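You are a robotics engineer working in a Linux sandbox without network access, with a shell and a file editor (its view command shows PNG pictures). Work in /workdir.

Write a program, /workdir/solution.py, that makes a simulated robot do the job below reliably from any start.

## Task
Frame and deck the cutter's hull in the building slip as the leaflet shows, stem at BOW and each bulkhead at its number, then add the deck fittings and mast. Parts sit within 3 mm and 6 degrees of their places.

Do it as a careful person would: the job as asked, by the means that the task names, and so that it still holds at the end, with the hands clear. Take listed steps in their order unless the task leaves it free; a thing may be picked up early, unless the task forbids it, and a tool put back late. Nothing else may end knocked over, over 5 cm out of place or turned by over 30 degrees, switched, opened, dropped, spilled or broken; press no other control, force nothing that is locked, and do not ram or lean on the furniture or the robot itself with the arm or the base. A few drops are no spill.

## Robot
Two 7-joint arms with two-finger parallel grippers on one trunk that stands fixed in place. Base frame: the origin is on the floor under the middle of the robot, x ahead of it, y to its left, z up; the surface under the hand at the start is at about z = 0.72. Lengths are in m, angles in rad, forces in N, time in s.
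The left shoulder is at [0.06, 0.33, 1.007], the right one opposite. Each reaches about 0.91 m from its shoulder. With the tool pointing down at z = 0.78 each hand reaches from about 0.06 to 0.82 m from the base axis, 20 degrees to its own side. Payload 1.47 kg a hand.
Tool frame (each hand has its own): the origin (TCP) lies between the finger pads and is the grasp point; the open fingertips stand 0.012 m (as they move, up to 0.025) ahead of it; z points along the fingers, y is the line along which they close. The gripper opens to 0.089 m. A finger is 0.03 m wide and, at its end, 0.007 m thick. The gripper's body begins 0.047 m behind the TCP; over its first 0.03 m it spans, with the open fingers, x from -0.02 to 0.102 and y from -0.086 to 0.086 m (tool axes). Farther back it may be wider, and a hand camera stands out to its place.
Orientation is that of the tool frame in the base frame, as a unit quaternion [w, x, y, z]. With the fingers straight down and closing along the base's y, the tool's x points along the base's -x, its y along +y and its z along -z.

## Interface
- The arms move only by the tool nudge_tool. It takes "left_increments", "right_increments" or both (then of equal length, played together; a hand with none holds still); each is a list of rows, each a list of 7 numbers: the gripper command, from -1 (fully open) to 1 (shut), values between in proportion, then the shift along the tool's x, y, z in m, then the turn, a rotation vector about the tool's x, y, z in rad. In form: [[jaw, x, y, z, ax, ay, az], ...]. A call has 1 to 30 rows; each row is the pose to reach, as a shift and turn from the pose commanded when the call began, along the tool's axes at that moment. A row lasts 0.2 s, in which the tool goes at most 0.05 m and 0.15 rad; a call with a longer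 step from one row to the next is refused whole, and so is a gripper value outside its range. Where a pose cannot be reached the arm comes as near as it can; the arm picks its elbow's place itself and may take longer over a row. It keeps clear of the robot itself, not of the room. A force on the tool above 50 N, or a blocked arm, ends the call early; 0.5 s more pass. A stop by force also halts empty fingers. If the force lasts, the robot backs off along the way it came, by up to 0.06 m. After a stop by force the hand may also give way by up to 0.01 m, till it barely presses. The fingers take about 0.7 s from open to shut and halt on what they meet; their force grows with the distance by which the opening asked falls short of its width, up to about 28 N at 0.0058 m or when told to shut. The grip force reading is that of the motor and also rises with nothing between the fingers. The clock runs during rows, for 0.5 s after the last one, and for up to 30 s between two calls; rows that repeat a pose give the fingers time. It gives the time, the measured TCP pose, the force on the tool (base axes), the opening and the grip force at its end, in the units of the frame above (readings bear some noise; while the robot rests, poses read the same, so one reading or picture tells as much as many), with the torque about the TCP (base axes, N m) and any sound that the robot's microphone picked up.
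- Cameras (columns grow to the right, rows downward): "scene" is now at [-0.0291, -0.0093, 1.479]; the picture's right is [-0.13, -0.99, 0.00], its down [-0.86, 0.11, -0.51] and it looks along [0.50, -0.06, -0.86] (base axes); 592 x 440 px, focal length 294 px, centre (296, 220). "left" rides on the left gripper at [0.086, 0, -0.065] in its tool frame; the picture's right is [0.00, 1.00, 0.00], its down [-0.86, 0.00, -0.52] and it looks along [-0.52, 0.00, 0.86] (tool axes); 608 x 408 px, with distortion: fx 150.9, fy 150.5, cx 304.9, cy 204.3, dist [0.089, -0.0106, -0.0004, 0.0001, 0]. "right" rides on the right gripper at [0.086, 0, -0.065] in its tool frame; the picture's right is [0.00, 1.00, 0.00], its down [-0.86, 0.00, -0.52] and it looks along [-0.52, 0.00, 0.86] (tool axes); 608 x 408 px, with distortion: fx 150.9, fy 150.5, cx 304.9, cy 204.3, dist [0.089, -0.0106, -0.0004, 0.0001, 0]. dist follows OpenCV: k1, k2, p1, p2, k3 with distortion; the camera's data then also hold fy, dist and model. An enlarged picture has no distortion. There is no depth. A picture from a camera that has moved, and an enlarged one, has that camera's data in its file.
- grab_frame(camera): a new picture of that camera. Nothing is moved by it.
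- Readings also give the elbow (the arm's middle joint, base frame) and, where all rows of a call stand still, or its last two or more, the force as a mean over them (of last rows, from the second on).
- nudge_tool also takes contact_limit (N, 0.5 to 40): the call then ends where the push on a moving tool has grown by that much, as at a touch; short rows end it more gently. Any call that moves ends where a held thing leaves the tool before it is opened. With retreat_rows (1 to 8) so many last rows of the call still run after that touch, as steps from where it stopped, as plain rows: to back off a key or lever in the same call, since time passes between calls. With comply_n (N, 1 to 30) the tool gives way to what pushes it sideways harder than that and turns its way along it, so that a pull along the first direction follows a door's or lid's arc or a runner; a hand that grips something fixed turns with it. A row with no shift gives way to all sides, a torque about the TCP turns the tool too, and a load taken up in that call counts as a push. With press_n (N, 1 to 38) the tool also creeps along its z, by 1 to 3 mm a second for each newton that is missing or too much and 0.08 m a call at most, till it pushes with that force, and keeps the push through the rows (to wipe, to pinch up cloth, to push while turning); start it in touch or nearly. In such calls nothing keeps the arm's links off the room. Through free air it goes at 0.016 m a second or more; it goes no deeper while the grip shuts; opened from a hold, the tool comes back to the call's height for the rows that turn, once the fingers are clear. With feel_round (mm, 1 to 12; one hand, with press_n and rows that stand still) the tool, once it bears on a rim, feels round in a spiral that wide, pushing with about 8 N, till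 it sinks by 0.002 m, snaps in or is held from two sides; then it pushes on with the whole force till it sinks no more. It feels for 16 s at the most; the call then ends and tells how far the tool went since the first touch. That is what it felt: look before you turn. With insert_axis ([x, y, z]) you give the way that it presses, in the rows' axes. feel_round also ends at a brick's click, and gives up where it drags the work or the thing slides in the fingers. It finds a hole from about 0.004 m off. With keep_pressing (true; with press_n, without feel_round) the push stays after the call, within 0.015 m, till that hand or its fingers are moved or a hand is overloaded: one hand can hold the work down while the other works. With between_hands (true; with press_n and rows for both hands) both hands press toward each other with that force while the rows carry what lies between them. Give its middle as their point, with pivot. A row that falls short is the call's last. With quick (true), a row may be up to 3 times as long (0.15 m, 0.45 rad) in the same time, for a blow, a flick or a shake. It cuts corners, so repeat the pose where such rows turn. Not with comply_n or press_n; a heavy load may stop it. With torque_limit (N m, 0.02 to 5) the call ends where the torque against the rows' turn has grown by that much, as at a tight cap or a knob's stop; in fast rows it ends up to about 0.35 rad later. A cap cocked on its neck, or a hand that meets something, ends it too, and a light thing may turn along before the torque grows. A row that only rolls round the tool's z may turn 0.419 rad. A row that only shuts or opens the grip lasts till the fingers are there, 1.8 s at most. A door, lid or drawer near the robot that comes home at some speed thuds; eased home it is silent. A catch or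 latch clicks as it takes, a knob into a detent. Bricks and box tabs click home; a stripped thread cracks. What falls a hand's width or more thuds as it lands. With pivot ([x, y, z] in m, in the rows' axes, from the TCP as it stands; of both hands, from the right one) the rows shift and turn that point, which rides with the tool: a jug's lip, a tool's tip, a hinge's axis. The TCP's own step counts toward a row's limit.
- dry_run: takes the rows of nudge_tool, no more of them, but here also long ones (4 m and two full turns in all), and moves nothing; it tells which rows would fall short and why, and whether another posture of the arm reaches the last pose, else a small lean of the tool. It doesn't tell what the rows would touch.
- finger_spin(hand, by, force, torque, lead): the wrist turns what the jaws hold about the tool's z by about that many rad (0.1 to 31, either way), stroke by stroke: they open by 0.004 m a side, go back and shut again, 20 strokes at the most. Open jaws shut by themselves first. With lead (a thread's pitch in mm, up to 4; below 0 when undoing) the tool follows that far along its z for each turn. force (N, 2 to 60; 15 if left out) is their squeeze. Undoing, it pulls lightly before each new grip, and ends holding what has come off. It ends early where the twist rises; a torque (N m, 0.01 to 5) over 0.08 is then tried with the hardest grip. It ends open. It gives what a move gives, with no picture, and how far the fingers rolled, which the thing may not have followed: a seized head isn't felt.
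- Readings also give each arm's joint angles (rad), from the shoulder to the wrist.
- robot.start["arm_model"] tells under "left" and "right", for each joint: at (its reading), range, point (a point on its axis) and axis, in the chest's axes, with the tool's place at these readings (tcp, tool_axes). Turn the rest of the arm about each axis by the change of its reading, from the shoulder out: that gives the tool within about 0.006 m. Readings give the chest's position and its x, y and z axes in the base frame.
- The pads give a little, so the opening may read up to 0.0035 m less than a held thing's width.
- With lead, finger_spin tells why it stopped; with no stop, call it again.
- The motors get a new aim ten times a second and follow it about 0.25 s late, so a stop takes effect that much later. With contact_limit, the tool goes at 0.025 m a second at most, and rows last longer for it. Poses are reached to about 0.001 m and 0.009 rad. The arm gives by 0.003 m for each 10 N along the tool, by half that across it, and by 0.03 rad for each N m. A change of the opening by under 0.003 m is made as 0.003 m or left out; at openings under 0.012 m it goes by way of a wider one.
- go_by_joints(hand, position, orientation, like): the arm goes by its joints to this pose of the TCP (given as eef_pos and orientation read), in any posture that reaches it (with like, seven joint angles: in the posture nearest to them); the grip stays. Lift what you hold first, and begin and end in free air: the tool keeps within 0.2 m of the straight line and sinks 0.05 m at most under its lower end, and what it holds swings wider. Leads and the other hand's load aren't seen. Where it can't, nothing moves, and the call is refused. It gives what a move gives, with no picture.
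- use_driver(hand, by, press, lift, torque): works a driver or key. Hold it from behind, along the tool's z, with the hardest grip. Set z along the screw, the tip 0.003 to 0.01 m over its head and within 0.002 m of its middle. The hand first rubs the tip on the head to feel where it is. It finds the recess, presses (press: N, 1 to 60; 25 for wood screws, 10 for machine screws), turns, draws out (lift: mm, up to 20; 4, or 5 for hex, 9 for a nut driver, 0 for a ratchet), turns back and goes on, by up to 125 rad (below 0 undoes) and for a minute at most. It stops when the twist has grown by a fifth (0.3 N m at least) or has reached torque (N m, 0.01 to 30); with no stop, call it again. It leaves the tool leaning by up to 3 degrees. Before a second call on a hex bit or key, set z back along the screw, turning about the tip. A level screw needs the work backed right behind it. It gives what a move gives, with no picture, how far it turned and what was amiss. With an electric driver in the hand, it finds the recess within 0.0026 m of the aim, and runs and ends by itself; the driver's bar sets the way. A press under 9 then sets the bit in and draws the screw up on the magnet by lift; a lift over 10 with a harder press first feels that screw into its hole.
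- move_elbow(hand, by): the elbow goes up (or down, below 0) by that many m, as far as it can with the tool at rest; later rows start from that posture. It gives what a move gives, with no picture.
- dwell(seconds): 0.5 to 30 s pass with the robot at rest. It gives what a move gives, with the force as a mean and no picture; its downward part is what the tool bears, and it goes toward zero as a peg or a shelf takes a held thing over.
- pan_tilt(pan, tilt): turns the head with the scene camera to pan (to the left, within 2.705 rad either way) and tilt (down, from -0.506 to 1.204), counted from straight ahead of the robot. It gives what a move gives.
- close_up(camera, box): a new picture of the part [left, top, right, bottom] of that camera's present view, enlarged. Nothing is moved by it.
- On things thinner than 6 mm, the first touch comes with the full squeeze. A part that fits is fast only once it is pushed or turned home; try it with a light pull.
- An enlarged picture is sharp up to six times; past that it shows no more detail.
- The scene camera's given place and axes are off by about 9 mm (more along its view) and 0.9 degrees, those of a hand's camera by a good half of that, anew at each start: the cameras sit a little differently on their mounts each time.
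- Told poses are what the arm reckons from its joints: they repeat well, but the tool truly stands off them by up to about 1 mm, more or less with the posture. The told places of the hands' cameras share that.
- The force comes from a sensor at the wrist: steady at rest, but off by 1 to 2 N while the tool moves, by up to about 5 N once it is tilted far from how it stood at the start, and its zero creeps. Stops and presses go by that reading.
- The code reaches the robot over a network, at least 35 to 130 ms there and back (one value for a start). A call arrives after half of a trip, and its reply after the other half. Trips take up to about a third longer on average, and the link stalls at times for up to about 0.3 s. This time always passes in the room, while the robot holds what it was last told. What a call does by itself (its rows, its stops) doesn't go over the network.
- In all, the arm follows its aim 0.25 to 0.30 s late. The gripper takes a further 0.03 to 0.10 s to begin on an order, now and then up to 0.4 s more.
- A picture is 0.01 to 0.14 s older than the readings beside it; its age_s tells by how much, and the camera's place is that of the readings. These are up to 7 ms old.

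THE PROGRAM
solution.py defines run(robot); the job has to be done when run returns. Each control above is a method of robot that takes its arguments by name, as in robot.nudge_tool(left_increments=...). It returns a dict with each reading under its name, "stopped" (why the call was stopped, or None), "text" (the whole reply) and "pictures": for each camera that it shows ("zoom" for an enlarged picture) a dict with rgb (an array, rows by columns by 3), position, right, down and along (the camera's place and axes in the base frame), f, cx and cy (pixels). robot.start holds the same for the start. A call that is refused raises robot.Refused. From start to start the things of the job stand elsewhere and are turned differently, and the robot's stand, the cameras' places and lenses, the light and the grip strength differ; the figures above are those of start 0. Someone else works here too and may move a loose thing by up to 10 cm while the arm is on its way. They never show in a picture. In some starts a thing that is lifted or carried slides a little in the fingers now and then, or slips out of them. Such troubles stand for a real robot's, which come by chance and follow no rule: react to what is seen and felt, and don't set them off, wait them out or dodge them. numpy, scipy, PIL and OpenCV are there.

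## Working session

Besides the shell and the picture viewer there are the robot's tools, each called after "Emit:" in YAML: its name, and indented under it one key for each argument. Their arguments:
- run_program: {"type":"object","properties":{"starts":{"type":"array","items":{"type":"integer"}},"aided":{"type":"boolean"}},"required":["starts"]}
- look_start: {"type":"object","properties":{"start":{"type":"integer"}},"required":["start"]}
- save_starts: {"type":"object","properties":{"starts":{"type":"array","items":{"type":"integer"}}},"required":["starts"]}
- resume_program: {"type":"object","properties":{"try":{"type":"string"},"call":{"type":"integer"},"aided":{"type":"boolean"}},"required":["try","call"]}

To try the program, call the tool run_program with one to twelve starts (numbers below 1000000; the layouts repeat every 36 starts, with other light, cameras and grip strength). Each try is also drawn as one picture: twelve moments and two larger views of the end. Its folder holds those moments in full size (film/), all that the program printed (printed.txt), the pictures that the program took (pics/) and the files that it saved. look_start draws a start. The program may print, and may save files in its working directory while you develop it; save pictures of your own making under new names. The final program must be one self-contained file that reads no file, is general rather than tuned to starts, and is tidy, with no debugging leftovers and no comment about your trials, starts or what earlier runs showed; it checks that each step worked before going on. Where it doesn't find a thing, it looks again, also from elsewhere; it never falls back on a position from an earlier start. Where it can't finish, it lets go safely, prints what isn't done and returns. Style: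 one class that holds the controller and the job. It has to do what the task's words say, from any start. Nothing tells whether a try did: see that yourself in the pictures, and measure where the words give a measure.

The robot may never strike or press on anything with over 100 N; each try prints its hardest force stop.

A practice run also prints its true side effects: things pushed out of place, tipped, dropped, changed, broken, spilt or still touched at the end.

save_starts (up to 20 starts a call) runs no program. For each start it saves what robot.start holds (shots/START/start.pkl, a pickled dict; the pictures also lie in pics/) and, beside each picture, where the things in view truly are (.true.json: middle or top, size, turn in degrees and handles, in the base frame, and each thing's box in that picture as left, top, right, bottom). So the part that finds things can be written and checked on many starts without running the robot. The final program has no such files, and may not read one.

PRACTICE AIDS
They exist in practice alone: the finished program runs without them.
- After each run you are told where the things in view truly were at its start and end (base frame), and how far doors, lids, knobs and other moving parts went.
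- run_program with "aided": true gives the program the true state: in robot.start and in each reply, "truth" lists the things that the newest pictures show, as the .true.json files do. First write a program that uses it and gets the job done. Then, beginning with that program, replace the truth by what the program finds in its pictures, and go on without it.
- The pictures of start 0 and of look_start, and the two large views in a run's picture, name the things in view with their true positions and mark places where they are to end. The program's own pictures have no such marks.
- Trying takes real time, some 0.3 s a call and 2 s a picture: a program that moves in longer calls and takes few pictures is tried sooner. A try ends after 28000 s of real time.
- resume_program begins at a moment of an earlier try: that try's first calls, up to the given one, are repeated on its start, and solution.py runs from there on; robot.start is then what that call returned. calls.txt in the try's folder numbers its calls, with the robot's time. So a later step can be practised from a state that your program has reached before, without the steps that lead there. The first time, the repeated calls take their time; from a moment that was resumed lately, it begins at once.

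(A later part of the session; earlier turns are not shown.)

```bash
cd /workdir && cat src/c_vision.py src/c_with_scan.py
```

```text
# ---------------------------------------------------------------- fitting models to pictures

def project(view, points):
    """Pixels and depths of points of the base frame."""
    local = apply(inv(view.camera), points)
    depth = np.maximum(local[..., 2], 1e-4)
    return view.f * local[..., :2] / depth[..., None] + view.centre, depth


def in_picture(view, pixels, margin):
    size = np.array(view.image.shape[1::-1])
    return np.all((pixels >= margin) & (pixels <= size - 1 - margin), axis=-1)


def visible_edges(view, shape, T, others, most=700):
    """Indices of the edge points of a model that show as a clean line in a view."""
    eye = view.camera[:3, 3]
    points = apply(T, shape.points)
    pixels, depth = project(view, points)
    sight = unit(apply(inv(T), eye) - shape.points)
    facing = np.einsum("nkd,nd->nk", shape.normals, sight)
    breadth = facing * shape.breadths * (view.f / depth)[:, None]
    front = breadth > 0.7
    sliver = (front & (breadth < 3.0)).any(1)
    outline = (facing[:, 0] > 0) != (facing[:, 1] > 0)
    lengthwise = np.abs(np.sum(shape.tangents * sight, 1)) > 0.96
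    keep = np.where(shape.rounded, outline, front.any(1) & ~sliver) & ~lengthwise
    index = np.flatnonzero(keep & in_picture(view, pixels, 4) & (depth > 0.02))
    index = index[~hidden(points[index], eye, [(shape, T), *others, *view.fingers])]
    if len(index) > most:
        index = index[np.linspace(0, len(index) - 1, most).astype(int)]
    return index


def edge_profiles(view, shape, T, index, reach):
    """For edge points: the edge strength across each, out to reach (m), and how many
    pixels the point goes across for each unit of a small shift and turn of the model."""
    local = shape.points[index]
    points = apply(T, local)
    pixels, depth = project(view, points)
    along = unit(project(view, points + 1e-4 * shape.tangents[index] @ T[:3, :3].T)[0] - pixels)
    across = along[:, ::-1] * (1, -1)
    slope = np.c_[across * view.f, -np.sum(across * (pixels - view.centre), 1)] / depth[:, None]
    slope = slope @ view.camera[:3, :3].T @ T[:3, :3]
    radius = int(np.clip(reach * view.f / np.median(depth), 4, 70))
    offsets = np.arange(-radius - 1, radius + 2)[None, :, None]
    colours = 0
    for slide in (-1.5, 0, 1.5):
        grid = ((pixels + slide * along)[:, None] + offsets * across[:, None]).astype(np.float32)
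        colours = colours + cv2.remap(view.image, grid, None, cv2.INTER_LINEAR,
                                      borderMode=cv2.BORDER_REPLICATE) / 3
    strength = np.linalg.norm(colours[:, 2:] - colours[:, :-2], axis=2) / 2
    return strength, np.c_[slope, np.cross(local, slope)], radius


def edge_peaks(strength, radius, keep=6):
    """Places (pixels from the middle) and weights of the strongest edges in each profile."""
    before, middle, after = strength[:, :-2], strength[:, 1:-1], strength[:, 2:]
    height = np.where((middle >= before) & (middle > after), middle, 0)
    fine = 0.5 * (before - after) / np.minimum(before - 2 * middle + after, -1e-9)
    order = np.argsort(-height, axis=1)[:, :keep]
    place = order + 1 - radius + np.clip(np.take_along_axis(fine, order, 1), -0.5, 0.5)
    return place, edge_weight(np.take_along_axis(height, order, 1))


def edge_weight(strength):
    return strength ** 2 / (strength ** 2 + 0.022 ** 2)


def sway(shape, spread):
    """How far a model's corners go at most with each column of a spread."""
    moves = spread[:3].T[:, None] + np.cross(spread[3:].T[:, None], shape.corners)
    return np.linalg.norm(moves, axis=2).max(1)


def importance(slopes):
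    """Weights of edge points, more for the few that tell what the many others leave open."""
    leverage = np.sum(slopes @ np.linalg.inv(slopes.T @ slopes + 30 * np.eye(6)) * slopes, 1)
    weights = np.minimum((leverage / (leverage.mean() + 1e-9) + 1e-9) ** 0.75, 6)
    return weights / weights.sum()


def search(views, shape, T, spread, others):
    """A few different poses near T, within about 2.5 times the spread, whose edges lie well on the pictures'."""
    reach = 2.5 * np.linalg.norm(sway(shape, spread))
    tables = []
    for view in views:
        index = visible_edges(view, shape, T, others, 500 // len(views) + 100)
        if len(index) > 5:
            strength, slope, radius = edge_profiles(view, shape, T, index, reach)
            weight = edge_weight(strength).astype(np.float32)
            tables.append((weight - cv2.blur(weight, (21, 1)), slope @ spread, radius))
    if not tables:
        return [T]
    slopes = np.vstack([table[1] for table in tables])
    counts = importance(slopes)
    metric = (slopes.T * counts) @ slopes
    counts = np.split(counts, np.cumsum([len(table[1]) for table in tables])[:-1])
    random = np.random.default_rng(0)
    trials = np.r_[np.zeros((1, 6)), random.normal(size=(3000, 6)) * random.uniform(0.3, 1.6, (3000, 1))]
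    for blur, keep in ((2.5, 30), (1.8, 20), (1.2, 10), (0.8, 3)):
        score = -0.002 * np.sum(trials ** 2, 1)
        for (weight, slope, radius), count in zip(tables, counts):
            soft = cv2.GaussianBlur(weight, (0, 0), blur, sigmaY=0.01) * np.sqrt(blur)
            column = np.clip(np.round(trials @ slope.T + radius), 0, 2 * radius).astype(int)
            score = score + soft[np.arange(len(soft)), column] @ count
        trials, leaders = trials[np.argsort(-score)], []
        while len(trials) and len(leaders) < keep:
            leaders.append(trials[0])
            apart = trials - trials[0]
            trials = trials[np.sum(apart @ metric * apart, 1) > 2.0]
        jitter = random.normal(size=(1200, 6)) * blur / 7 * random.random((1200, 1))
        trials = np.r_[leaders, np.resize(leaders, (1200, 6)) + jitter]
    return [T @ from_vector(spread @ leader) for leader in leaders]


def refine(views, shape, T, guess, spread, others):
    """Draw a model's edges onto the nearest edges of the pictures. Gives the pose, its covariance,
    and the share of the model's edge points that lie on an edge, in all views and in the worst."""
    prior = np.linalg.inv(spread @ spread.T)
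    for widths in ((2.2, 1.8, 1.5), (1.8, 1.4, 1.1), (1.1, 0.9, 0.7, 0.7)):
        places, weights, slopes = [], [], []
        for view in views:
            index = visible_edges(view, shape, T, others)
            if len(index) > 5:
                strength, slope, radius = edge_profiles(view, shape, T, index, 0)
                place, weight = edge_peaks(strength, radius)
                places.append(place), weights.append(weight), slopes.append(slope)
        if not places:
            return SimpleNamespace(pose=guess, covariance=spread @ spread.T, share=0.0, worst=0.0, count=0)
        place, weight, slope = map(np.concatenate, (places, weights, slopes))
        step, strayed = np.zeros(6), to_vector(inv(guess) @ T)
        for width in widths:
            miss = place - (slope @ step)[:, None]
            claim = weight * np.exp(-0.5 * (miss / width) ** 2)
            claim /= claim.sum(1, keepdims=True) + 0.25
            trust = min(1.0, 60 / len(slope)) / (0.6 * width) ** 2
            information = trust * (slope.T * claim.sum(1)) @ slope + prior
            pull = trust * slope.T @ np.sum(claim * miss, 1) - prior @ (strayed + step)
            step = step + np.linalg.solve(information, pull)
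        T = T @ from_vector(step)
    miss = place - (slope @ step)[:, None]
    hits = np.max(weight * (np.abs(miss) < 1.0), 1)
    each = np.split(hits, np.cumsum([len(rows) for rows in slopes])[:-1])
    worst = min((np.mean(rows) for rows in each if len(rows) > 30), default=np.mean(hits))
    return SimpleNamespace(pose=T, covariance=np.linalg.inv(information), share=hits @ importance(slope @ spread),
                           worst=worst, count=len(hits))


def shrunk(view, factor):
    image = cv2.resize(view.image, None, fx=1 / factor, fy=1 / factor, interpolation=cv2.INTER_AREA)
    return SimpleNamespace(**{**vars(view), "image": cv2.GaussianBlur(image, (0, 0), 0.5), "f": view.f / factor,
                              "centre": (view.centre + 0.5) / factor - 0.5})


def fit(views, shape, guess, doubt, others=(), pivot=np.eye(4)):
    """Fit a model's edges to pictures, in smaller copies first if the guess is loose. The doubt
    tells how far off it may be, as shifts (mm) and turns (degrees) of a pivot on the model."""
    spread = adjoint(pivot) * np.multiply(doubt, [MM] * 3 + [DEG] * 3)
    scale = max(view.f / np.linalg.norm(view.camera[:3, 3] - guess[:3, 3]) for view in views)
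    factor = min(4, int(scale * sway(shape, spread).max() / 3))
    if factor > 1:
        small, starts = [shrunk(view, factor) for view in views], []
        for T in search(small, shape, guess, spread, others):
            rough = refine(small, shape, T, guess, spread, others)
            wider = np.linalg.inv(4 * rough.covariance) + np.linalg.inv(spread @ spread.T)
            starts += search(views, shape, rough.pose, np.linalg.cholesky(np.linalg.inv(wider)), others)[:1]
    else:
        starts = search(views, shape, guess, spread, others)
    return best([refine(views, shape, T, guess, spread, others) for T in starts])


def loosely(shape, distance):
    """The doubt of a pose that may be off by a distance (mm) at any end of a model."""
    return np.r_[[distance] * 3, np.minimum(distance * MM / sway(shape, np.eye(6))[3:] / DEG, 1.5 * distance)]


def merit(found):
    """The share of a fit, which counts for less where little of the model shows."""
    return found.share * min(1.0, found.count / 160)


def best(fits, key=lambda found: found.share):
    return max(fits, key=key)


def make_view(picture, correction):
    axes = np.array([picture["right"], picture["down"], picture["along"]]).T
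    told = pose(picture["position"], Rotation.from_matrix(axes).as_matrix())
    image = cv2.GaussianBlur(np.log(picture["rgb"].astype(np.float32) + 25), (0, 0), 0.7)
    return SimpleNamespace(image=image, rgb=picture["rgb"], told=told, camera=told @ correction, f=picture["f"],
                           centre=np.array([picture["cx"], picture["cy"]]) - 0.5, masked=[])


def solve_mount(views, fits):
    """How a hand's camera sits off its told place, from fits of one thing that rests level in
    its views. Gives that correction, the thing's pose and the worst miss in standard deviations."""
    seen = [inv(view.camera) @ found.pose for view, found in zip(views, fits)]
    scales = []
    for view, found in zip(views, fits):
        wobble = adjoint(inv(found.pose) @ view.tool) * ([0.0004] * 3 + [0.001] * 3)
        scales.append(np.linalg.inv(np.linalg.cholesky(9 * found.covariance + wobble @ wobble.T)))

    def thing(x):
        return pose(fits[0].pose[:3, 3] + x[6:9]) @ turn(z=yaw_of(fits[0].pose) + x[9])

    def misses(x):
        return np.array([scale @ to_vector(inv(thing(x)) @ view.told @ from_vector(x[:6]) @ T)
                         for view, T, scale in zip(views, seen, scales)])

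    x = least_squares(lambda x: np.r_[misses(x).ravel(), x[:3] / 0.008, x[3:6] / 0.008], np.zeros(10),
                      loss="soft_l1", x_scale=0.001).x
    return from_vector(x[:6]), thing(x), np.abs(misses(x)).max()


# ---------------------------------------------------------------- finding things by colour

# Ranges of redness, yellowness and brightness, counted from the mat's, and of darkness within
# a bright frame; then how soft their limits are.
ANY = (-9, 9)
HUES = {"white": ((0.08, 0.22), (-0.05, 0.12), (0.55, 9), ANY), "pane": ((-0.5, 0.08), (-0.2, 0.1), (-0.4, 9), (0.5, 9)),
        "ply": ((0.31, 0.43), (0.10, 0.22), ANY, ANY), "red": ((0.52, 9), (-9, 0.15), ANY, ANY),
        "yellow": ((0.27, 0.5), (0.33, 9), ANY, ANY)}
SOFTNESS = (0.05, 0.06, 0.15, 0.15)


def tints(rgb):
    """Redness, yellowness and brightness of each pixel, on a logarithmic scale."""
    red, green, blue = np.log(cv2.GaussianBlur(rgb.astype(np.float32), (0, 0), 0.8) + 4).transpose(2, 0, 1)
    return np.dstack([red - green, red - blue - 1.7 * (red - green), (red + green + blue) / 3])


def mat_tint(rgb):
    """The tint of the mat, which is the least red thing in a wide picture."""
    tint = tints(rgb).reshape(-1, 3)
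    tint = tint[tint[:, 2] > 3.5]
    return np.median(tint[tint[:, 0] < np.percentile(tint[:, 0], 20)], axis=0)


def colour_maps(view, mat):
    """How well each pixel agrees with each of the kit's colours, from 0 to 1. Panes take in the bars between them."""
    tint = tints(view.rgb) - mat
    scale = view.f / (view.camera[2, 3] - MAT)
    pane, bar = (cv2.getStructuringElement(cv2.MORPH_ELLIPSE, [2 * int(radius * scale) + 3] * 2)
                 for radius in (0.006, 0.004))
    tint = np.dstack([tint, cv2.morphologyEx(tint[..., 2], cv2.MORPH_BLACKHAT, pane)])
    misses = [(tint - np.clip(tint, *np.array(ranges).T)) / SOFTNESS for ranges in HUES.values()]
    maps = np.exp(-0.5 * np.sum(np.square(misses), -1)).astype(np.float32)
    maps[1] = cv2.morphologyEx(maps[1], cv2.MORPH_CLOSE, bar)
    return maps


def blank(view, shape, T):
    """Take the pixels of a part that has been found out of a view's colour maps."""
    pixels = project(view, apply(T, shape.skin[::2]))[0]
    column, row = np.round(pixels[in_picture(view, pixels, 0)]).astype(int).T
    mask = np.zeros(view.maps.shape[1:], np.uint8)
    mask[row, column] = 1
    view.maps = view.maps * (1 - cv2.dilate(mask, np.ones((5, 5))))


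def signature(shape, attitude):
    """For a part that rests in an attitude: points that show it from above and points beside
    it, each with the index of the colour that the former should have and the latter not."""
    random = np.random.default_rng(0)
    points = apply(attitude, shape.skin)
    cells = np.round(points[:, :2] / 0.002).astype(int)
    cells -= cells.min(0) - 6
    tops = np.full(cells.max(0) + 7, -1.0)
    np.maximum.at(tops, tuple(cells.T), points[:, 2])
    free = (tops == -1).astype(np.uint8)
    away = cv2.distanceTransform(free, cv2.DIST_L2, 3) - cv2.distanceTransform(1 - free, cv2.DIST_L2, 3)
    shown = (points[:, 2] > tops[tuple(cells.T)] - 0.0005) & (shape.hues >= 0)
    shown = random.permutation(np.flatnonzero(shown if shown.any() else shape.hues >= 0))[:4000]
    ring = np.argwhere((away > 1.5) & (away < 3.5))
    side = np.round(np.arctan2(*np.gradient(away))[tuple(ring.T)] * 2 / np.pi).astype(int) % 4
    odds = 1 / np.bincount(side)[side]
    ring = (random.choice(ring, 100, p=odds / odds.sum()) - cells[0]) * 0.002 + points[0, :2]
    apart = np.linalg.norm(points[shown, :2] - ring[:, None], axis=2)
    nearest = shown[np.argmin(apart + random.uniform(0, 0.02, apart.shape), axis=1)]
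    inside = np.c_[shown[:50], nearest[:50]].ravel()
    return (points[inside], shape.hues[inside]), (np.c_[ring, points[nearest, 2]], shape.hues[nearest])


def likeness(views, marks, places, count=100):
    """How much the views look like a signature at places (rows of x, y, z and yaw)."""
    cos, sin = np.cos(places[:, 3:]), np.sin(places[:, 3:])
    means = []
    for points, colours in marks:
        x, y, z = points[:count].T
        world = np.dstack([cos * x - sin * y, sin * x + cos * y, 0 * cos + z]) + places[:, None, :3]
        total, weight = 0.003, 0.01
        for view in views:
            pixels = project(view, world)[0]
            seen = in_picture(view, pixels, 0)
            column, row = np.round(pixels * seen[..., None]).astype(int).transpose(2, 0, 1)
            steep = seen * unit(view.camera[:3, 3] - places[:, :3])[:, 2:] ** 6
            total, weight = total + steep * view.maps[colours[:count], row, column], weight + steep
        means.append(np.mean(total / weight, 1))
    return means[0] - means[1]


def scan(views, shape, attitude, height, most=20000, keep=4):
    """The poses, with their likeness, at which the views best show a part that rests in an
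    attitude with its origin at a height."""
    random = np.random.default_rng(0)
    marks = signature(shape, attitude)
    points, colours = marks[0]
    colour = min(set(colours), key=lambda k: sum(view.maps[k].sum() for view in views) / np.sum(colours == k) ** 2)
    places = []
    for view in views:
        odds = view.maps[colour].ravel().astype(float) ** 2 + 1e-9
        draws = int(np.clip(3 * odds.sum(), 30, most))
        row, column = np.divmod(random.choice(len(odds), draws, p=odds / odds.sum()), view.maps.shape[2])
        rays = np.c_[(np.c_[column, row] - view.centre) / view.f, np.ones(draws)] @ view.camera[:3, :3].T
        anchor, yaw = random.choice(points[colours == colour], draws), random.uniform(0, 2 * np.pi, draws)
        eye = view.camera[:3, 3]
        hits = eye + rays * ((height + anchor[:, 2] - eye[2]) / np.minimum(rays[:, 2], -0.1))[:, None]
        drawn = np.c_[hits - Rotation.from_rotvec(np.outer(yaw, UP)).apply(anchor), yaw]
        places.append(drawn[np.argsort(-likeness([view], marks, drawn, 16))[:draws // 60 + 10]])
    places = np.vstack(places)
    radius = np.linalg.norm(points[:, :2], axis=1).max() + 0.005
    for step in (0.012, 0.008, 0.004, 0.002, 0.001):
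        score = likeness(views, marks, places)
        order, leaders = np.argsort(-score), []
        while len(order) and len(leaders) < 2 * keep:
            leaders.append(order[0])
            order = order[np.linalg.norm(places[order, :2] - places[order[0], :2], axis=1) > 0.02]
        found = [(score[k], pose(places[k, :3]) @ turn(z=places[k, 3]) @ attitude) for k in leaders[:keep]]
        jitter = random.normal(size=(100 * len(leaders), 4)) * (step, step, 0, step / radius)
        places = np.r_[places[leaders], np.repeat(places[leaders], 100, 0) + jitter * random.random(jitter.shape) ** 2]
    return found


def colouring(views, shape, T, others):
    """How well the pictures have a model's colours where it would show."""
    index = np.flatnonzero(shape.hues >= 0)
    index = np.random.default_rng(0).choice(index, 600)
    points, agreement = apply(T, shape.skin[index]), [np.zeros(5)]
    for view in views:
        pixels = project(view, points)[0]
        shown = in_picture(view, pixels, 0) & ~hidden(points, view.camera[:3, 3], [(shape, T), *others, *view.fingers])
        column, row = np.round(pixels[shown]).astype(int).T
        agreement.append(view.maps[shape.hues[index[shown]], row, column])
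    return np.concatenate(agreement).mean()


def beam_match(views, shape, T):
    """How sharply the red top edge of a frame ends where its model's does."""
    half = shape.corners[:, 1].max()
    points = apply(T, [(x, side * (half + step), 0) for step in (-0.0013, 0.0013) for side in (1, -1)
                       for x in (-0.001, 0.001)])
    total, weight = 0, 1e-9
    for view in views:
        pixels = project(view, points)[0]
        if in_picture(view, pixels, 1).all():
            colours = cv2.remap(view.image, pixels[None].astype(np.float32), None, cv2.INTER_LINEAR)[0]
            redness = colours[:, 0] - colours[:, 1]
            steep = 1.001 - abs(unit(view.camera[:3, 3] - T[:3, 3]) @ T[:3, 1])
            total, weight = total + steep ** 4 * (redness[:4].mean() - redness[4:].mean()), weight + steep ** 4
    return total / weight
```

```bash
cd /workdir && cat src/d_arm.py src/e_job.py
```

```text
# ---------------------------------------------------------------- the controller

class Setback(Exception):
    """A step did not work."""


class Shipwright:
    """Drives the robot and builds the hull."""

    def __init__(self, robot):
        self.robot = robot
        self.state = robot.start
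        self.aim = {hand: self.tool(hand) for hand in SHOULDERS}
        self.opening = {hand: OPEN for hand in SHOULDERS}
        self.correction = {hand: np.eye(4) for hand in SHOULDERS}
        self.lens = {hand: robot.grab_frame(camera=hand)["pictures"][hand] for hand in SHOULDERS}
        self.mat = {}
        self.parked = set()
        self.busy = None
        self.load = None
        self.racks = {}
        self.slip = new_part("slip", slip_model(), (0, 0, 0), None, [], rest=16, entry=0, caught=0, twins=1)
        self.parts = kit(self.slip)

    # ------------------------------------------------------------ moving

    def tool(self, hand):
        w, x, y, z = self.state[hand + "_orientation"]
        return pose(self.state[hand + "_eef_pos"], Rotation.from_quat([x, y, z, w]).as_matrix())

    def width(self, hand):
        return self.state[hand + "_gripper_width"]

    def force(self, hand):
        return np.array(self.state[hand + "_contact_force"])

    def follow(self, hand, path, **options):
        """Take a tool through poses, a row each. Tells whether it got to the last one."""
        jaw = float(np.clip(1 - 2 * self.opening[hand] / OPEN, -1, 1))
        for first in range(0, len(path), 28):
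            part = path[first:first + 28]
            rows = [[jaw, *map(float, to_vector(inv(self.aim[hand]) @ T))] for T in part]
            for rows, more in ((rows, options), ([[jaw, 0, 0, 0, 0, 0, 0]] * 4, {})):
                self.state = self.robot.nudge_tool(**{hand + "_increments": rows}, **more)
                distance, angle = gap(self.tool(hand), part[-1])
                there = not self.state["stopped"] and distance < 0.008 and angle < 0.06
                if there or self.state["stopped"]:
                    break
            self.aim[hand] = part[-1] if there else self.tool(hand)
            self.watch_load()
            if not there:
                return False
        return True

    def watch_load(self):
        """Keep track of the part in the hand."""
        if self.load:
            load = self.load
            load.part.pose = self.tool(load.hand) @ load.held
            if self.width(load.hand) < load.width - 0.0025:
                self.load = None
                raise Setback(f"the {load.part.name} slipped from the fingers")

    def line(self, hand, start, goal, step=0.04, twist=0.13):
        """Poses along a straight line; the wrist turns the way round that its range allows."""
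        tilts = [to_vector(turn(z=-azimuth_of(T)) @ pose(rotation=T[:3, :3]) @ turn(x=np.pi))[3:]
                 for T in (start, goal)]
        turns = [wrist_turn(hand, T) for T in (start, goal)]
        direct = abs(turns[1] - turns[0]) > np.pi and gap(start, goal)[1] < 0.3
        turns[1] = turns[0] + wrap(turns[1] - turns[0]) if direct else turns[1]
        for count in range(1, 400):
            path = [start]
            for s in np.arange(1, count + 1) / count:
                position = start[:3, 3] + s * (goal - start)[:3, 3]
                azimuth = heading(hand, position) + turns[0] + s * (turns[1] - turns[0])
                tilt = tilts[0] + s * (tilts[1] - tilts[0])
                path.append(pose(position) @ turn(z=azimuth) @ turn(*tilt) @ turn(x=np.pi))
            if np.all(np.array([gap(a, b) for a, b in zip(path, path[1:])]) <= (step, twist)):
                return path[1:]

    def move(self, hand, *goals, step=0.04, **options):
        path = [self.aim[hand]]
        for goal in goals:
            path += self.line(hand, path[-1], goal, step)
        return self.follow(hand, path[1:], **options)

    def settle(self, hand):
        """Let a tool in free air come to rest, and trim it onto its aim."""
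        goal = self.aim[hand]
        for _ in range(3):
            self.follow(hand, [goal] * 2)
            miss = to_vector(inv(goal) @ self.tool(hand))
            if np.linalg.norm(miss[:3]) < 0.0008 and np.linalg.norm(miss[3:]) < 0.006:
                self.aim[hand] = goal @ from_vector(miss / 3)
                break
            self.aim[hand] = goal @ from_vector(miss * 0.8)

    def grip(self, hand, opening):
        self.opening[hand] = opening
        self.follow(hand, [self.aim[hand]] * 2)

    def reset_posture(self, hand, goal):
        """Go by the joints to a pose, into the posture with the elbow up."""
        mirror = 1 if hand == "right" else -1
        like = [mirror * heading(hand, goal[:3, 3]), 0.0, 0.0, 2.2, 0.0, 1.0, -mirror * wrist_turn(hand, goal)]
        x, y, z, w = Rotation.from_matrix(goal[:3, :3]).as_quat()
        try:
            self.state = self.robot.go_by_joints(hand=hand, position=goal[:3, 3].tolist(),
                                                 orientation=[w, x, y, z], like=list(map(float, like)))
        except self.robot.Refused:
            return
        self.aim[hand] = goal if gap(goal, self.tool(hand))[0] < 0.008 else self.tool(hand)

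    def wound_up(self, hand):
        """Whether the upper arm has twisted far from its usual posture."""
        return abs(self.state[hand + "_joint angles"][2]) > 1.4

    def cloud(self, *without):
        """Points on all the things whose places are known."""
        return np.vstack([apply(T, shape.skin[::3]) for shape, T in self.bodies(*without)] + [np.zeros((1, 3))])

    def bodies(self, *without):
        return [(part.shape, part.pose) for part in [self.slip, *self.parts]
                if part.pose is not None and not any(part is other for other in without)]

    def park(self, hand):
        if hand not in self.parked:
            self.travel(hand, parking(hand), alone=False)
            if self.wound_up(hand):
                self.reset_posture(hand, parking(hand))
            self.parked.add(hand)

    def can_reach(self, hand, goal):
        """Whether the robot itself reckons that a hand gets down to a pose."""
        path = [*self.line(hand, self.aim[hand], within_reach(hand, raised(goal, 0.1)), 0.1, 0.4),
                raised(goal, 0.04), goal]
        rows = [[0.0, *map(float, to_vector(inv(self.aim[hand]) @ T))] for T in path]
        return "every row is in reach" in self.robot.dry_run(**{hand + "_increments": rows})["text"]

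    def travel(self, hand, goal, alone=True):
        """Take a hand to a pose over whatever stands between; to be alone, it has the other one make way."""
        if alone:
            self.park(OTHER[hand])
            self.busy = hand
        self.parked.discard(hand)
        cloud = self.cloud(*([self.load.part] if self.load and self.load.hand == hand else []))
        for attempt in range(3):
            ends = (self.aim[hand], goal)
            for height in np.arange(max(T[2, 3] for T in ends), CEILING + 0.1, 0.015):
                over = [within_reach(hand, raised(T, height - T[2, 3])) if height > T[2, 3] + 0.03
                        else raised(T, height - T[2, 3]) for T in ends]
                if all(self.passes(hand, T, cloud) for T in self.line(hand, *over, step=0.025)):
                    break
            if self.move(hand, *over, goal):
                return self.settle(hand)
            if attempt < 2:
                self.untangle(hand, goal if attempt == 0 else parking(hand))
        raise Setback(f"the {hand} hand cannot get where it should")

    def untangle(self, hand, goal):
        """Raise an arm that has got stuck, and bring it anew to high over a pose."""
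        here, there = (within_reach(hand, raised(T, CEILING - T[2, 3])) for T in (self.aim[hand], goal))
        self.move(hand, raised(self.aim[hand], 0.05), here)
        self.reset_posture(hand, there)

    def passes(self, hand, T, cloud):
        """Whether a hand at a pose is well clear of a cloud, with its load, which may have sagged."""
        if room(T, self.opening[hand], cloud) < 0.01:
            return False
        if not self.load or self.load.hand != hand:
            return True
        corners = apply(T @ self.load.held, self.load.part.shape.corners)
        low, high = corners.min(0) - (0.02, 0.02, 0.01 + sag(self.load)), corners.max(0) + (0.02, 0.02, 1)
        return not np.all((cloud > low) & (cloud < high), 1).any()

    def creep(self, hand, goal, limit, step=0.002):
        """Go slowly to a pose until a touch. Gives the distance that is left."""
        self.move(hand, goal, step=step, contact_limit=limit)
        return gap(self.tool(hand), goal)[0]

    # ------------------------------------------------------------ looking

    def picture(self, hand, points, margin=0.006):
        """An enlarged picture of a hand's camera that takes in some points."""
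        lens = self.lens[hand]
        local = apply(inv(self.tool(hand) @ MOUNT @ self.correction[hand]), points)
        local = local[local[:, 2] > 0.02]
        flat = local[:, :2] / local[:, 2:]
        flat = np.clip(np.r_[flat - margin / local[:, 2:], flat + margin / local[:, 2:]], (-1.7, -1.2), (1.7, 1.2))
        low, high = flat.min(0), flat.max(0)
        middle, half = (low + high) / 2, np.maximum((high - low) / 2, (0.3, 0.2))
        half = max(half / (1, 0.67)) * np.array([1, 0.67])
        middle = np.clip(middle, np.minimum(half - (1.7, 1.2), 0), np.maximum((1.7, 1.2) - half, 0))
        rim = middle + half * np.array([(-1, 0), (1, 0), (0, -1), (0, 1)])
        square = np.sum(rim ** 2, 1, keepdims=True)
        pixels = rim * (1 + lens["dist"][0] * square + lens["dist"][1] * square ** 2) * lens["f"]
        pixels = np.clip(pixels + (lens["cx"], lens["cy"]), 0, lens["rgb"].shape[1::-1])
        window = [int(round(value)) for value in (*pixels.min(0), *pixels.max(0))]
        zoom = self.robot.close_up(camera=hand, box=window)["pictures"]["zoom"]
        view = make_view(zoom, self.correction[hand])
        view.tool = view.told @ inv(MOUNT)
        view.fingers = [(fingers_model(self.width(each)), self.tool(each)) for each in SHOULDERS]
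        return view

    def look_down(self, hand, x, y, size=0.2):
        """A picture of the table below a hand's camera, with its colour maps."""
        spot = pointing_down((x, y, MAT + 0.3), 0)
        self.travel(hand, within_reach(hand, spot))
        view = self.picture(hand, apply(spot, [(a * size, b * size, 0.3) for a in (-0.6, 0.95) for b in (-1, 1)]))
        self.mat.setdefault(hand, mat_tint(view.rgb))
        view.maps = colour_maps(view, self.mat[hand])
        return view

    def look_round(self, hand, spot, azimuths, points):
        """Pictures of some points from above a spot, with the camera toward each of the azimuths."""
        views, cloud = [], self.cloud()
        for azimuth in azimuths:
            T = within_reach(hand, pointing_down(spot, azimuth))
            while room(T, self.opening[hand], cloud) < 0.015:
                T = within_reach(hand, raised(T, 0.015))
            self.travel(hand, T)
            views.append(self.picture(hand, points))
        return views

    def look_askew(self, hand, T, points):
        """A picture from about a tool pose, but with the wrist turned."""
        azimuth = azimuth_of(T) - 1.1 * np.copysign(1, wrist_turn(hand, T))
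        return self.look_round(hand, T[:3, 3], [azimuth], points)[0]

    def nearest_hand(self, spot):
        return min(SHOULDERS, key=lambda hand: np.linalg.norm(spot - SHOULDERS[hand]) - 0.08 * (hand == self.busy))

    def refit(self, part, views, doubt, guess=None, **more):
        return fit(views, part.shape, part.pose if guess is None else guess, doubt, self.bodies(part), **more)

    # ------------------------------------------------------------ getting ready

    def prepare(self):
        for hand in SHOULDERS:
            self.move(hand, raised(self.aim[hand], CEILING - self.aim[hand][2, 3]))
            self.reset_posture(hand, parking(hand))
            self.parked.add(hand)
        self.find_slip()
        for hand in ("right", "left"):
            self.calibrate(hand)
        self.survey()

    def find_slip(self):
        for x, y in ((0.53, -0.14), (0.42, -0.05), (0.6, -0.25), (0.42, -0.3), (0.6, 0.0)):
            view = self.look_down("right", x, y, size=0.33)
            T = scan([view], self.slip.shape, np.eye(4), MAT + self.slip.rest)[0][1]
            view = self.picture("right", apply(T, self.slip.shape.corners), 0.04)
            found = best([self.refit(self.slip, [view], (8, 5, 8, 1.2, 0.9, 0.9), T @ way)
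                          for way in (np.eye(4), shift(0.016) @ turn(z=np.pi))])
            if found.share > 0.68:
                self.slip.pose = pose(found.pose[:3, 3]) @ turn(z=yaw_of(found.pose))
                return
        raise Setback("the slip was not found")

    def calibrate(self, hand):
        """Find how a hand's camera sits on its mount, from pictures of the slip from all round."""
        slip, views = self.slip, []
        for height, azimuth, lean in ((0.19, -1.7, 0.45), (0.11, -1.7, 0), (0.19, -0.8, -0.15), (0.19, 0, 0.45),
                                      (0.19, 0.8, -0.15), (0.11, 1.7, 0), (0.19, 1.7, 0.45)):
            spot = apply(slip.pose, (0, 0, height))
            self.travel(hand, within_reach(hand, pointing_down(spot, heading(hand, spot) + azimuth) @ turn(y=lean)))
            views.append(self.picture(hand, apply(slip.pose, slip.shape.corners), 0.02))
        self.move(hand, raised(self.aim[hand], 0.09))
        for doubt in ((8, 8, 8, 1.2, 1.2, 1.2), (3, 3, 3, 0.5, 0.5, 0.5), (1, 1, 1, 0.4, 0.3, 0.3)):
            fits = [self.refit(slip, [view], doubt) for view in views]
            self.correction[hand], slip.pose, miss = solve_mount(views, fits)
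            for view in views:
                view.camera = view.told @ self.correction[hand]

    def overview(self):
        """Pictures of the whole work area."""
        x, y = self.slip.pose[:2, 3]
        return [self.look_down(hand, x + ahead, y + (outer if outside else inner))
                for hand, inner, outer in (("left", 0.1, 0.33), ("right", -0.12, -0.36))
                for ahead, outside in ((-0.02, False), (-0.02, True), (-0.2, True), (-0.2, False))]

    def survey(self):
        """Find the parts, the plainest first, each among what the ones before have left."""
        views = self.overview()
        order = ["keel", "deck", "stringer", "mast", "frame", "fitting"]
        parts = sorted(self.parts, key=lambda part: (order.index(part.kind), -len(part.shape.skin)))
        for part in 2 * parts:
            if not part.sure and part.kind != "fitting":
                self.recognise(part, views)
        for part in parts:
            if part.sure or self.seek(part, views):
                points = apply(part.pose, part.shape.skin[::5])
                self.racks[part.name] = points[(points[:, 2] < MAT + 0.025) & part.racked]

    def mask(self, views, *without):
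        """Take the parts whose places are known out of the colour maps of some views."""
        for view in views:
            for shape, T in self.bodies(*without):
                if not any(T is done for done in view.masked):
                    blank(view, shape, T)
                    view.masked.append(T)

    def mat_area(self):
        """The least and greatest x and y of the slip and of the stands that have been found."""
        points = np.vstack([apply(self.slip.pose, self.slip.shape.corners), *self.racks.values()])
        return points[:, :2].min(0), points[:, :2].max(0)

    def sightings(self, part, views, ways):
        """The likeliest few places at which some views show a part that rests in one of some ways."""
        self.mask(views, part)
        found = []
        for attitude, height in ways:
            for likely, T in scan(views, part.shape, attitude, MAT + height):
                outside = np.linalg.norm(T[:2, 3] - np.clip(T[:2, 3], *self.mat_area())) * (not part.racked)
                found.append((likely - 0.1 * tilt_of(T) - 3 * max(0, outside - 0.06), T))
        places = []
        for _, T in sorted(found, key=lambda hit: -hit[0]):
            if all(gap(T, other)[0] > 0.025 for other in places):
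                places.append(T)
        return places[:4]

    def settle_on(self, part, T):
        """Note where a part is. Of the poses that look alike, the one nearest to the kit's own counts."""
        part.pose, part.sure = nearest_twin(part, T, self.slip.pose @ turn(z=0.7)), True

    def recognise(self, part, views):
        """Find a part on its stand in wide views; for a frame, any of those that are still missing."""
        guesses = self.sightings(part, views, attitudes(part)[:1])
        if part.kind != "frame":
            found = best([self.refit(part, views, (5, 3, 2, 1, 1, 1), T @ way)
                          for T in guesses for way in look_alikes(part)])
            if found.share > 0.72:
                self.settle_on(part, found.pose)
            return
        for T in guesses:
            near = [view for view in views if in_picture(view, project(view, T[:3, 3])[0], -40)]
            fits = [(frame, self.refit(frame, near, (2, 7, 0.7, 0.7, 0.7, 1.5), T)) for frame in self.kin(part)]
            for frame, found in sorted(fits, key=lambda pair: -pair[1].share):
                if found.share > 0.62 and beam_match(near, frame.shape, found.pose) > 0.28:
                    self.settle_on(frame, found.pose)
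                    break

    def kin(self, part):
        """The parts not yet found that could be taken for one."""
        return [other for other in self.parts if other.pose is None and other.kind == part.kind == "frame"
                or other is part and not part.sure]

    def seek(self, part, views):
        """Look closely at the places where some wide views may show a part. Tells whether it was found."""
        ways = attitudes(part)
        for guess in self.sightings(part, views, ways[:2] + ways[-3:-1]):
            if not part.sure:
                self.examine(part, guess)
        return part.sure

    def examine(self, part, guess):
        """Look closely at where a part may be, and note it, or its kin, if it is there."""
        corners = apply(guess, part.shape.corners)
        size = np.ptp(corners, axis=0).max()
        spot = np.r_[(corners.min(0) + corners.max(0))[:2] / 2, corners[:, 2].max() + max(0.085, 0.5 * size)]
        hand = self.nearest_hand(spot)
        points = np.vstack([corners + (x, y, 0) for x in (-0.02, 0.02) for y in (-0.02, 0.02)])
        views = self.look_round(hand, spot, heading(hand, spot) + np.array([-1.2, 0, 1.2]), points)
        owner, found = self.make_out(part, hand, views, guess)
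        if merit(found) > 0.62 and colouring(views, owner.shape, found.pose, self.bodies(owner)) > 0.35:
            self.settle_on(owner, found.pose)

    def make_out(self, part, hand, views, guess):
        """The best fit of a part, or of its kin, that may lie anywhere and anyhow in some close views."""
        for view in views:
            view.maps = colour_maps(view, self.mat[hand])
        self.mask(views, part)
        hits = [scan(views, part.shape, attitude, MAT + height, 2000, 1)[0] for attitude, height in attitudes(part)]
        fits = []
        for T in [guess, hits[0][1], *(T for _, T in sorted(hits[1:], key=lambda hit: -hit[0]))]:
            fits += [self.refit(part, views, loosely(part.shape, 4), T @ way) for way in look_alikes(part)]
            if len(fits) > 3 and max(map(merit, fits)) > 0.72:
                break
        T = best(fits, merit).pose
        fits = [(other, self.refit(other, views, loosely(other.shape, 2), T @ way))
                for other in self.kin(part) for way in look_alikes(other)]
        return max(fits, key=lambda pair: merit(pair[1]))

    def find(self, part):
        """Make sure of where a part is, looking ever more widely."""
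        last, part.pose = part.pose, None
        if last is not None:
            self.examine(part, last)
        if not part.sure and last is not None:
            self.seek(part, [self.look_down(self.nearest_hand(last[:3, 3]), *last[:2, 3])])
        if not part.sure and not self.seek(part, self.overview()):
            raise Setback(f"the {part.name} was not found")
```

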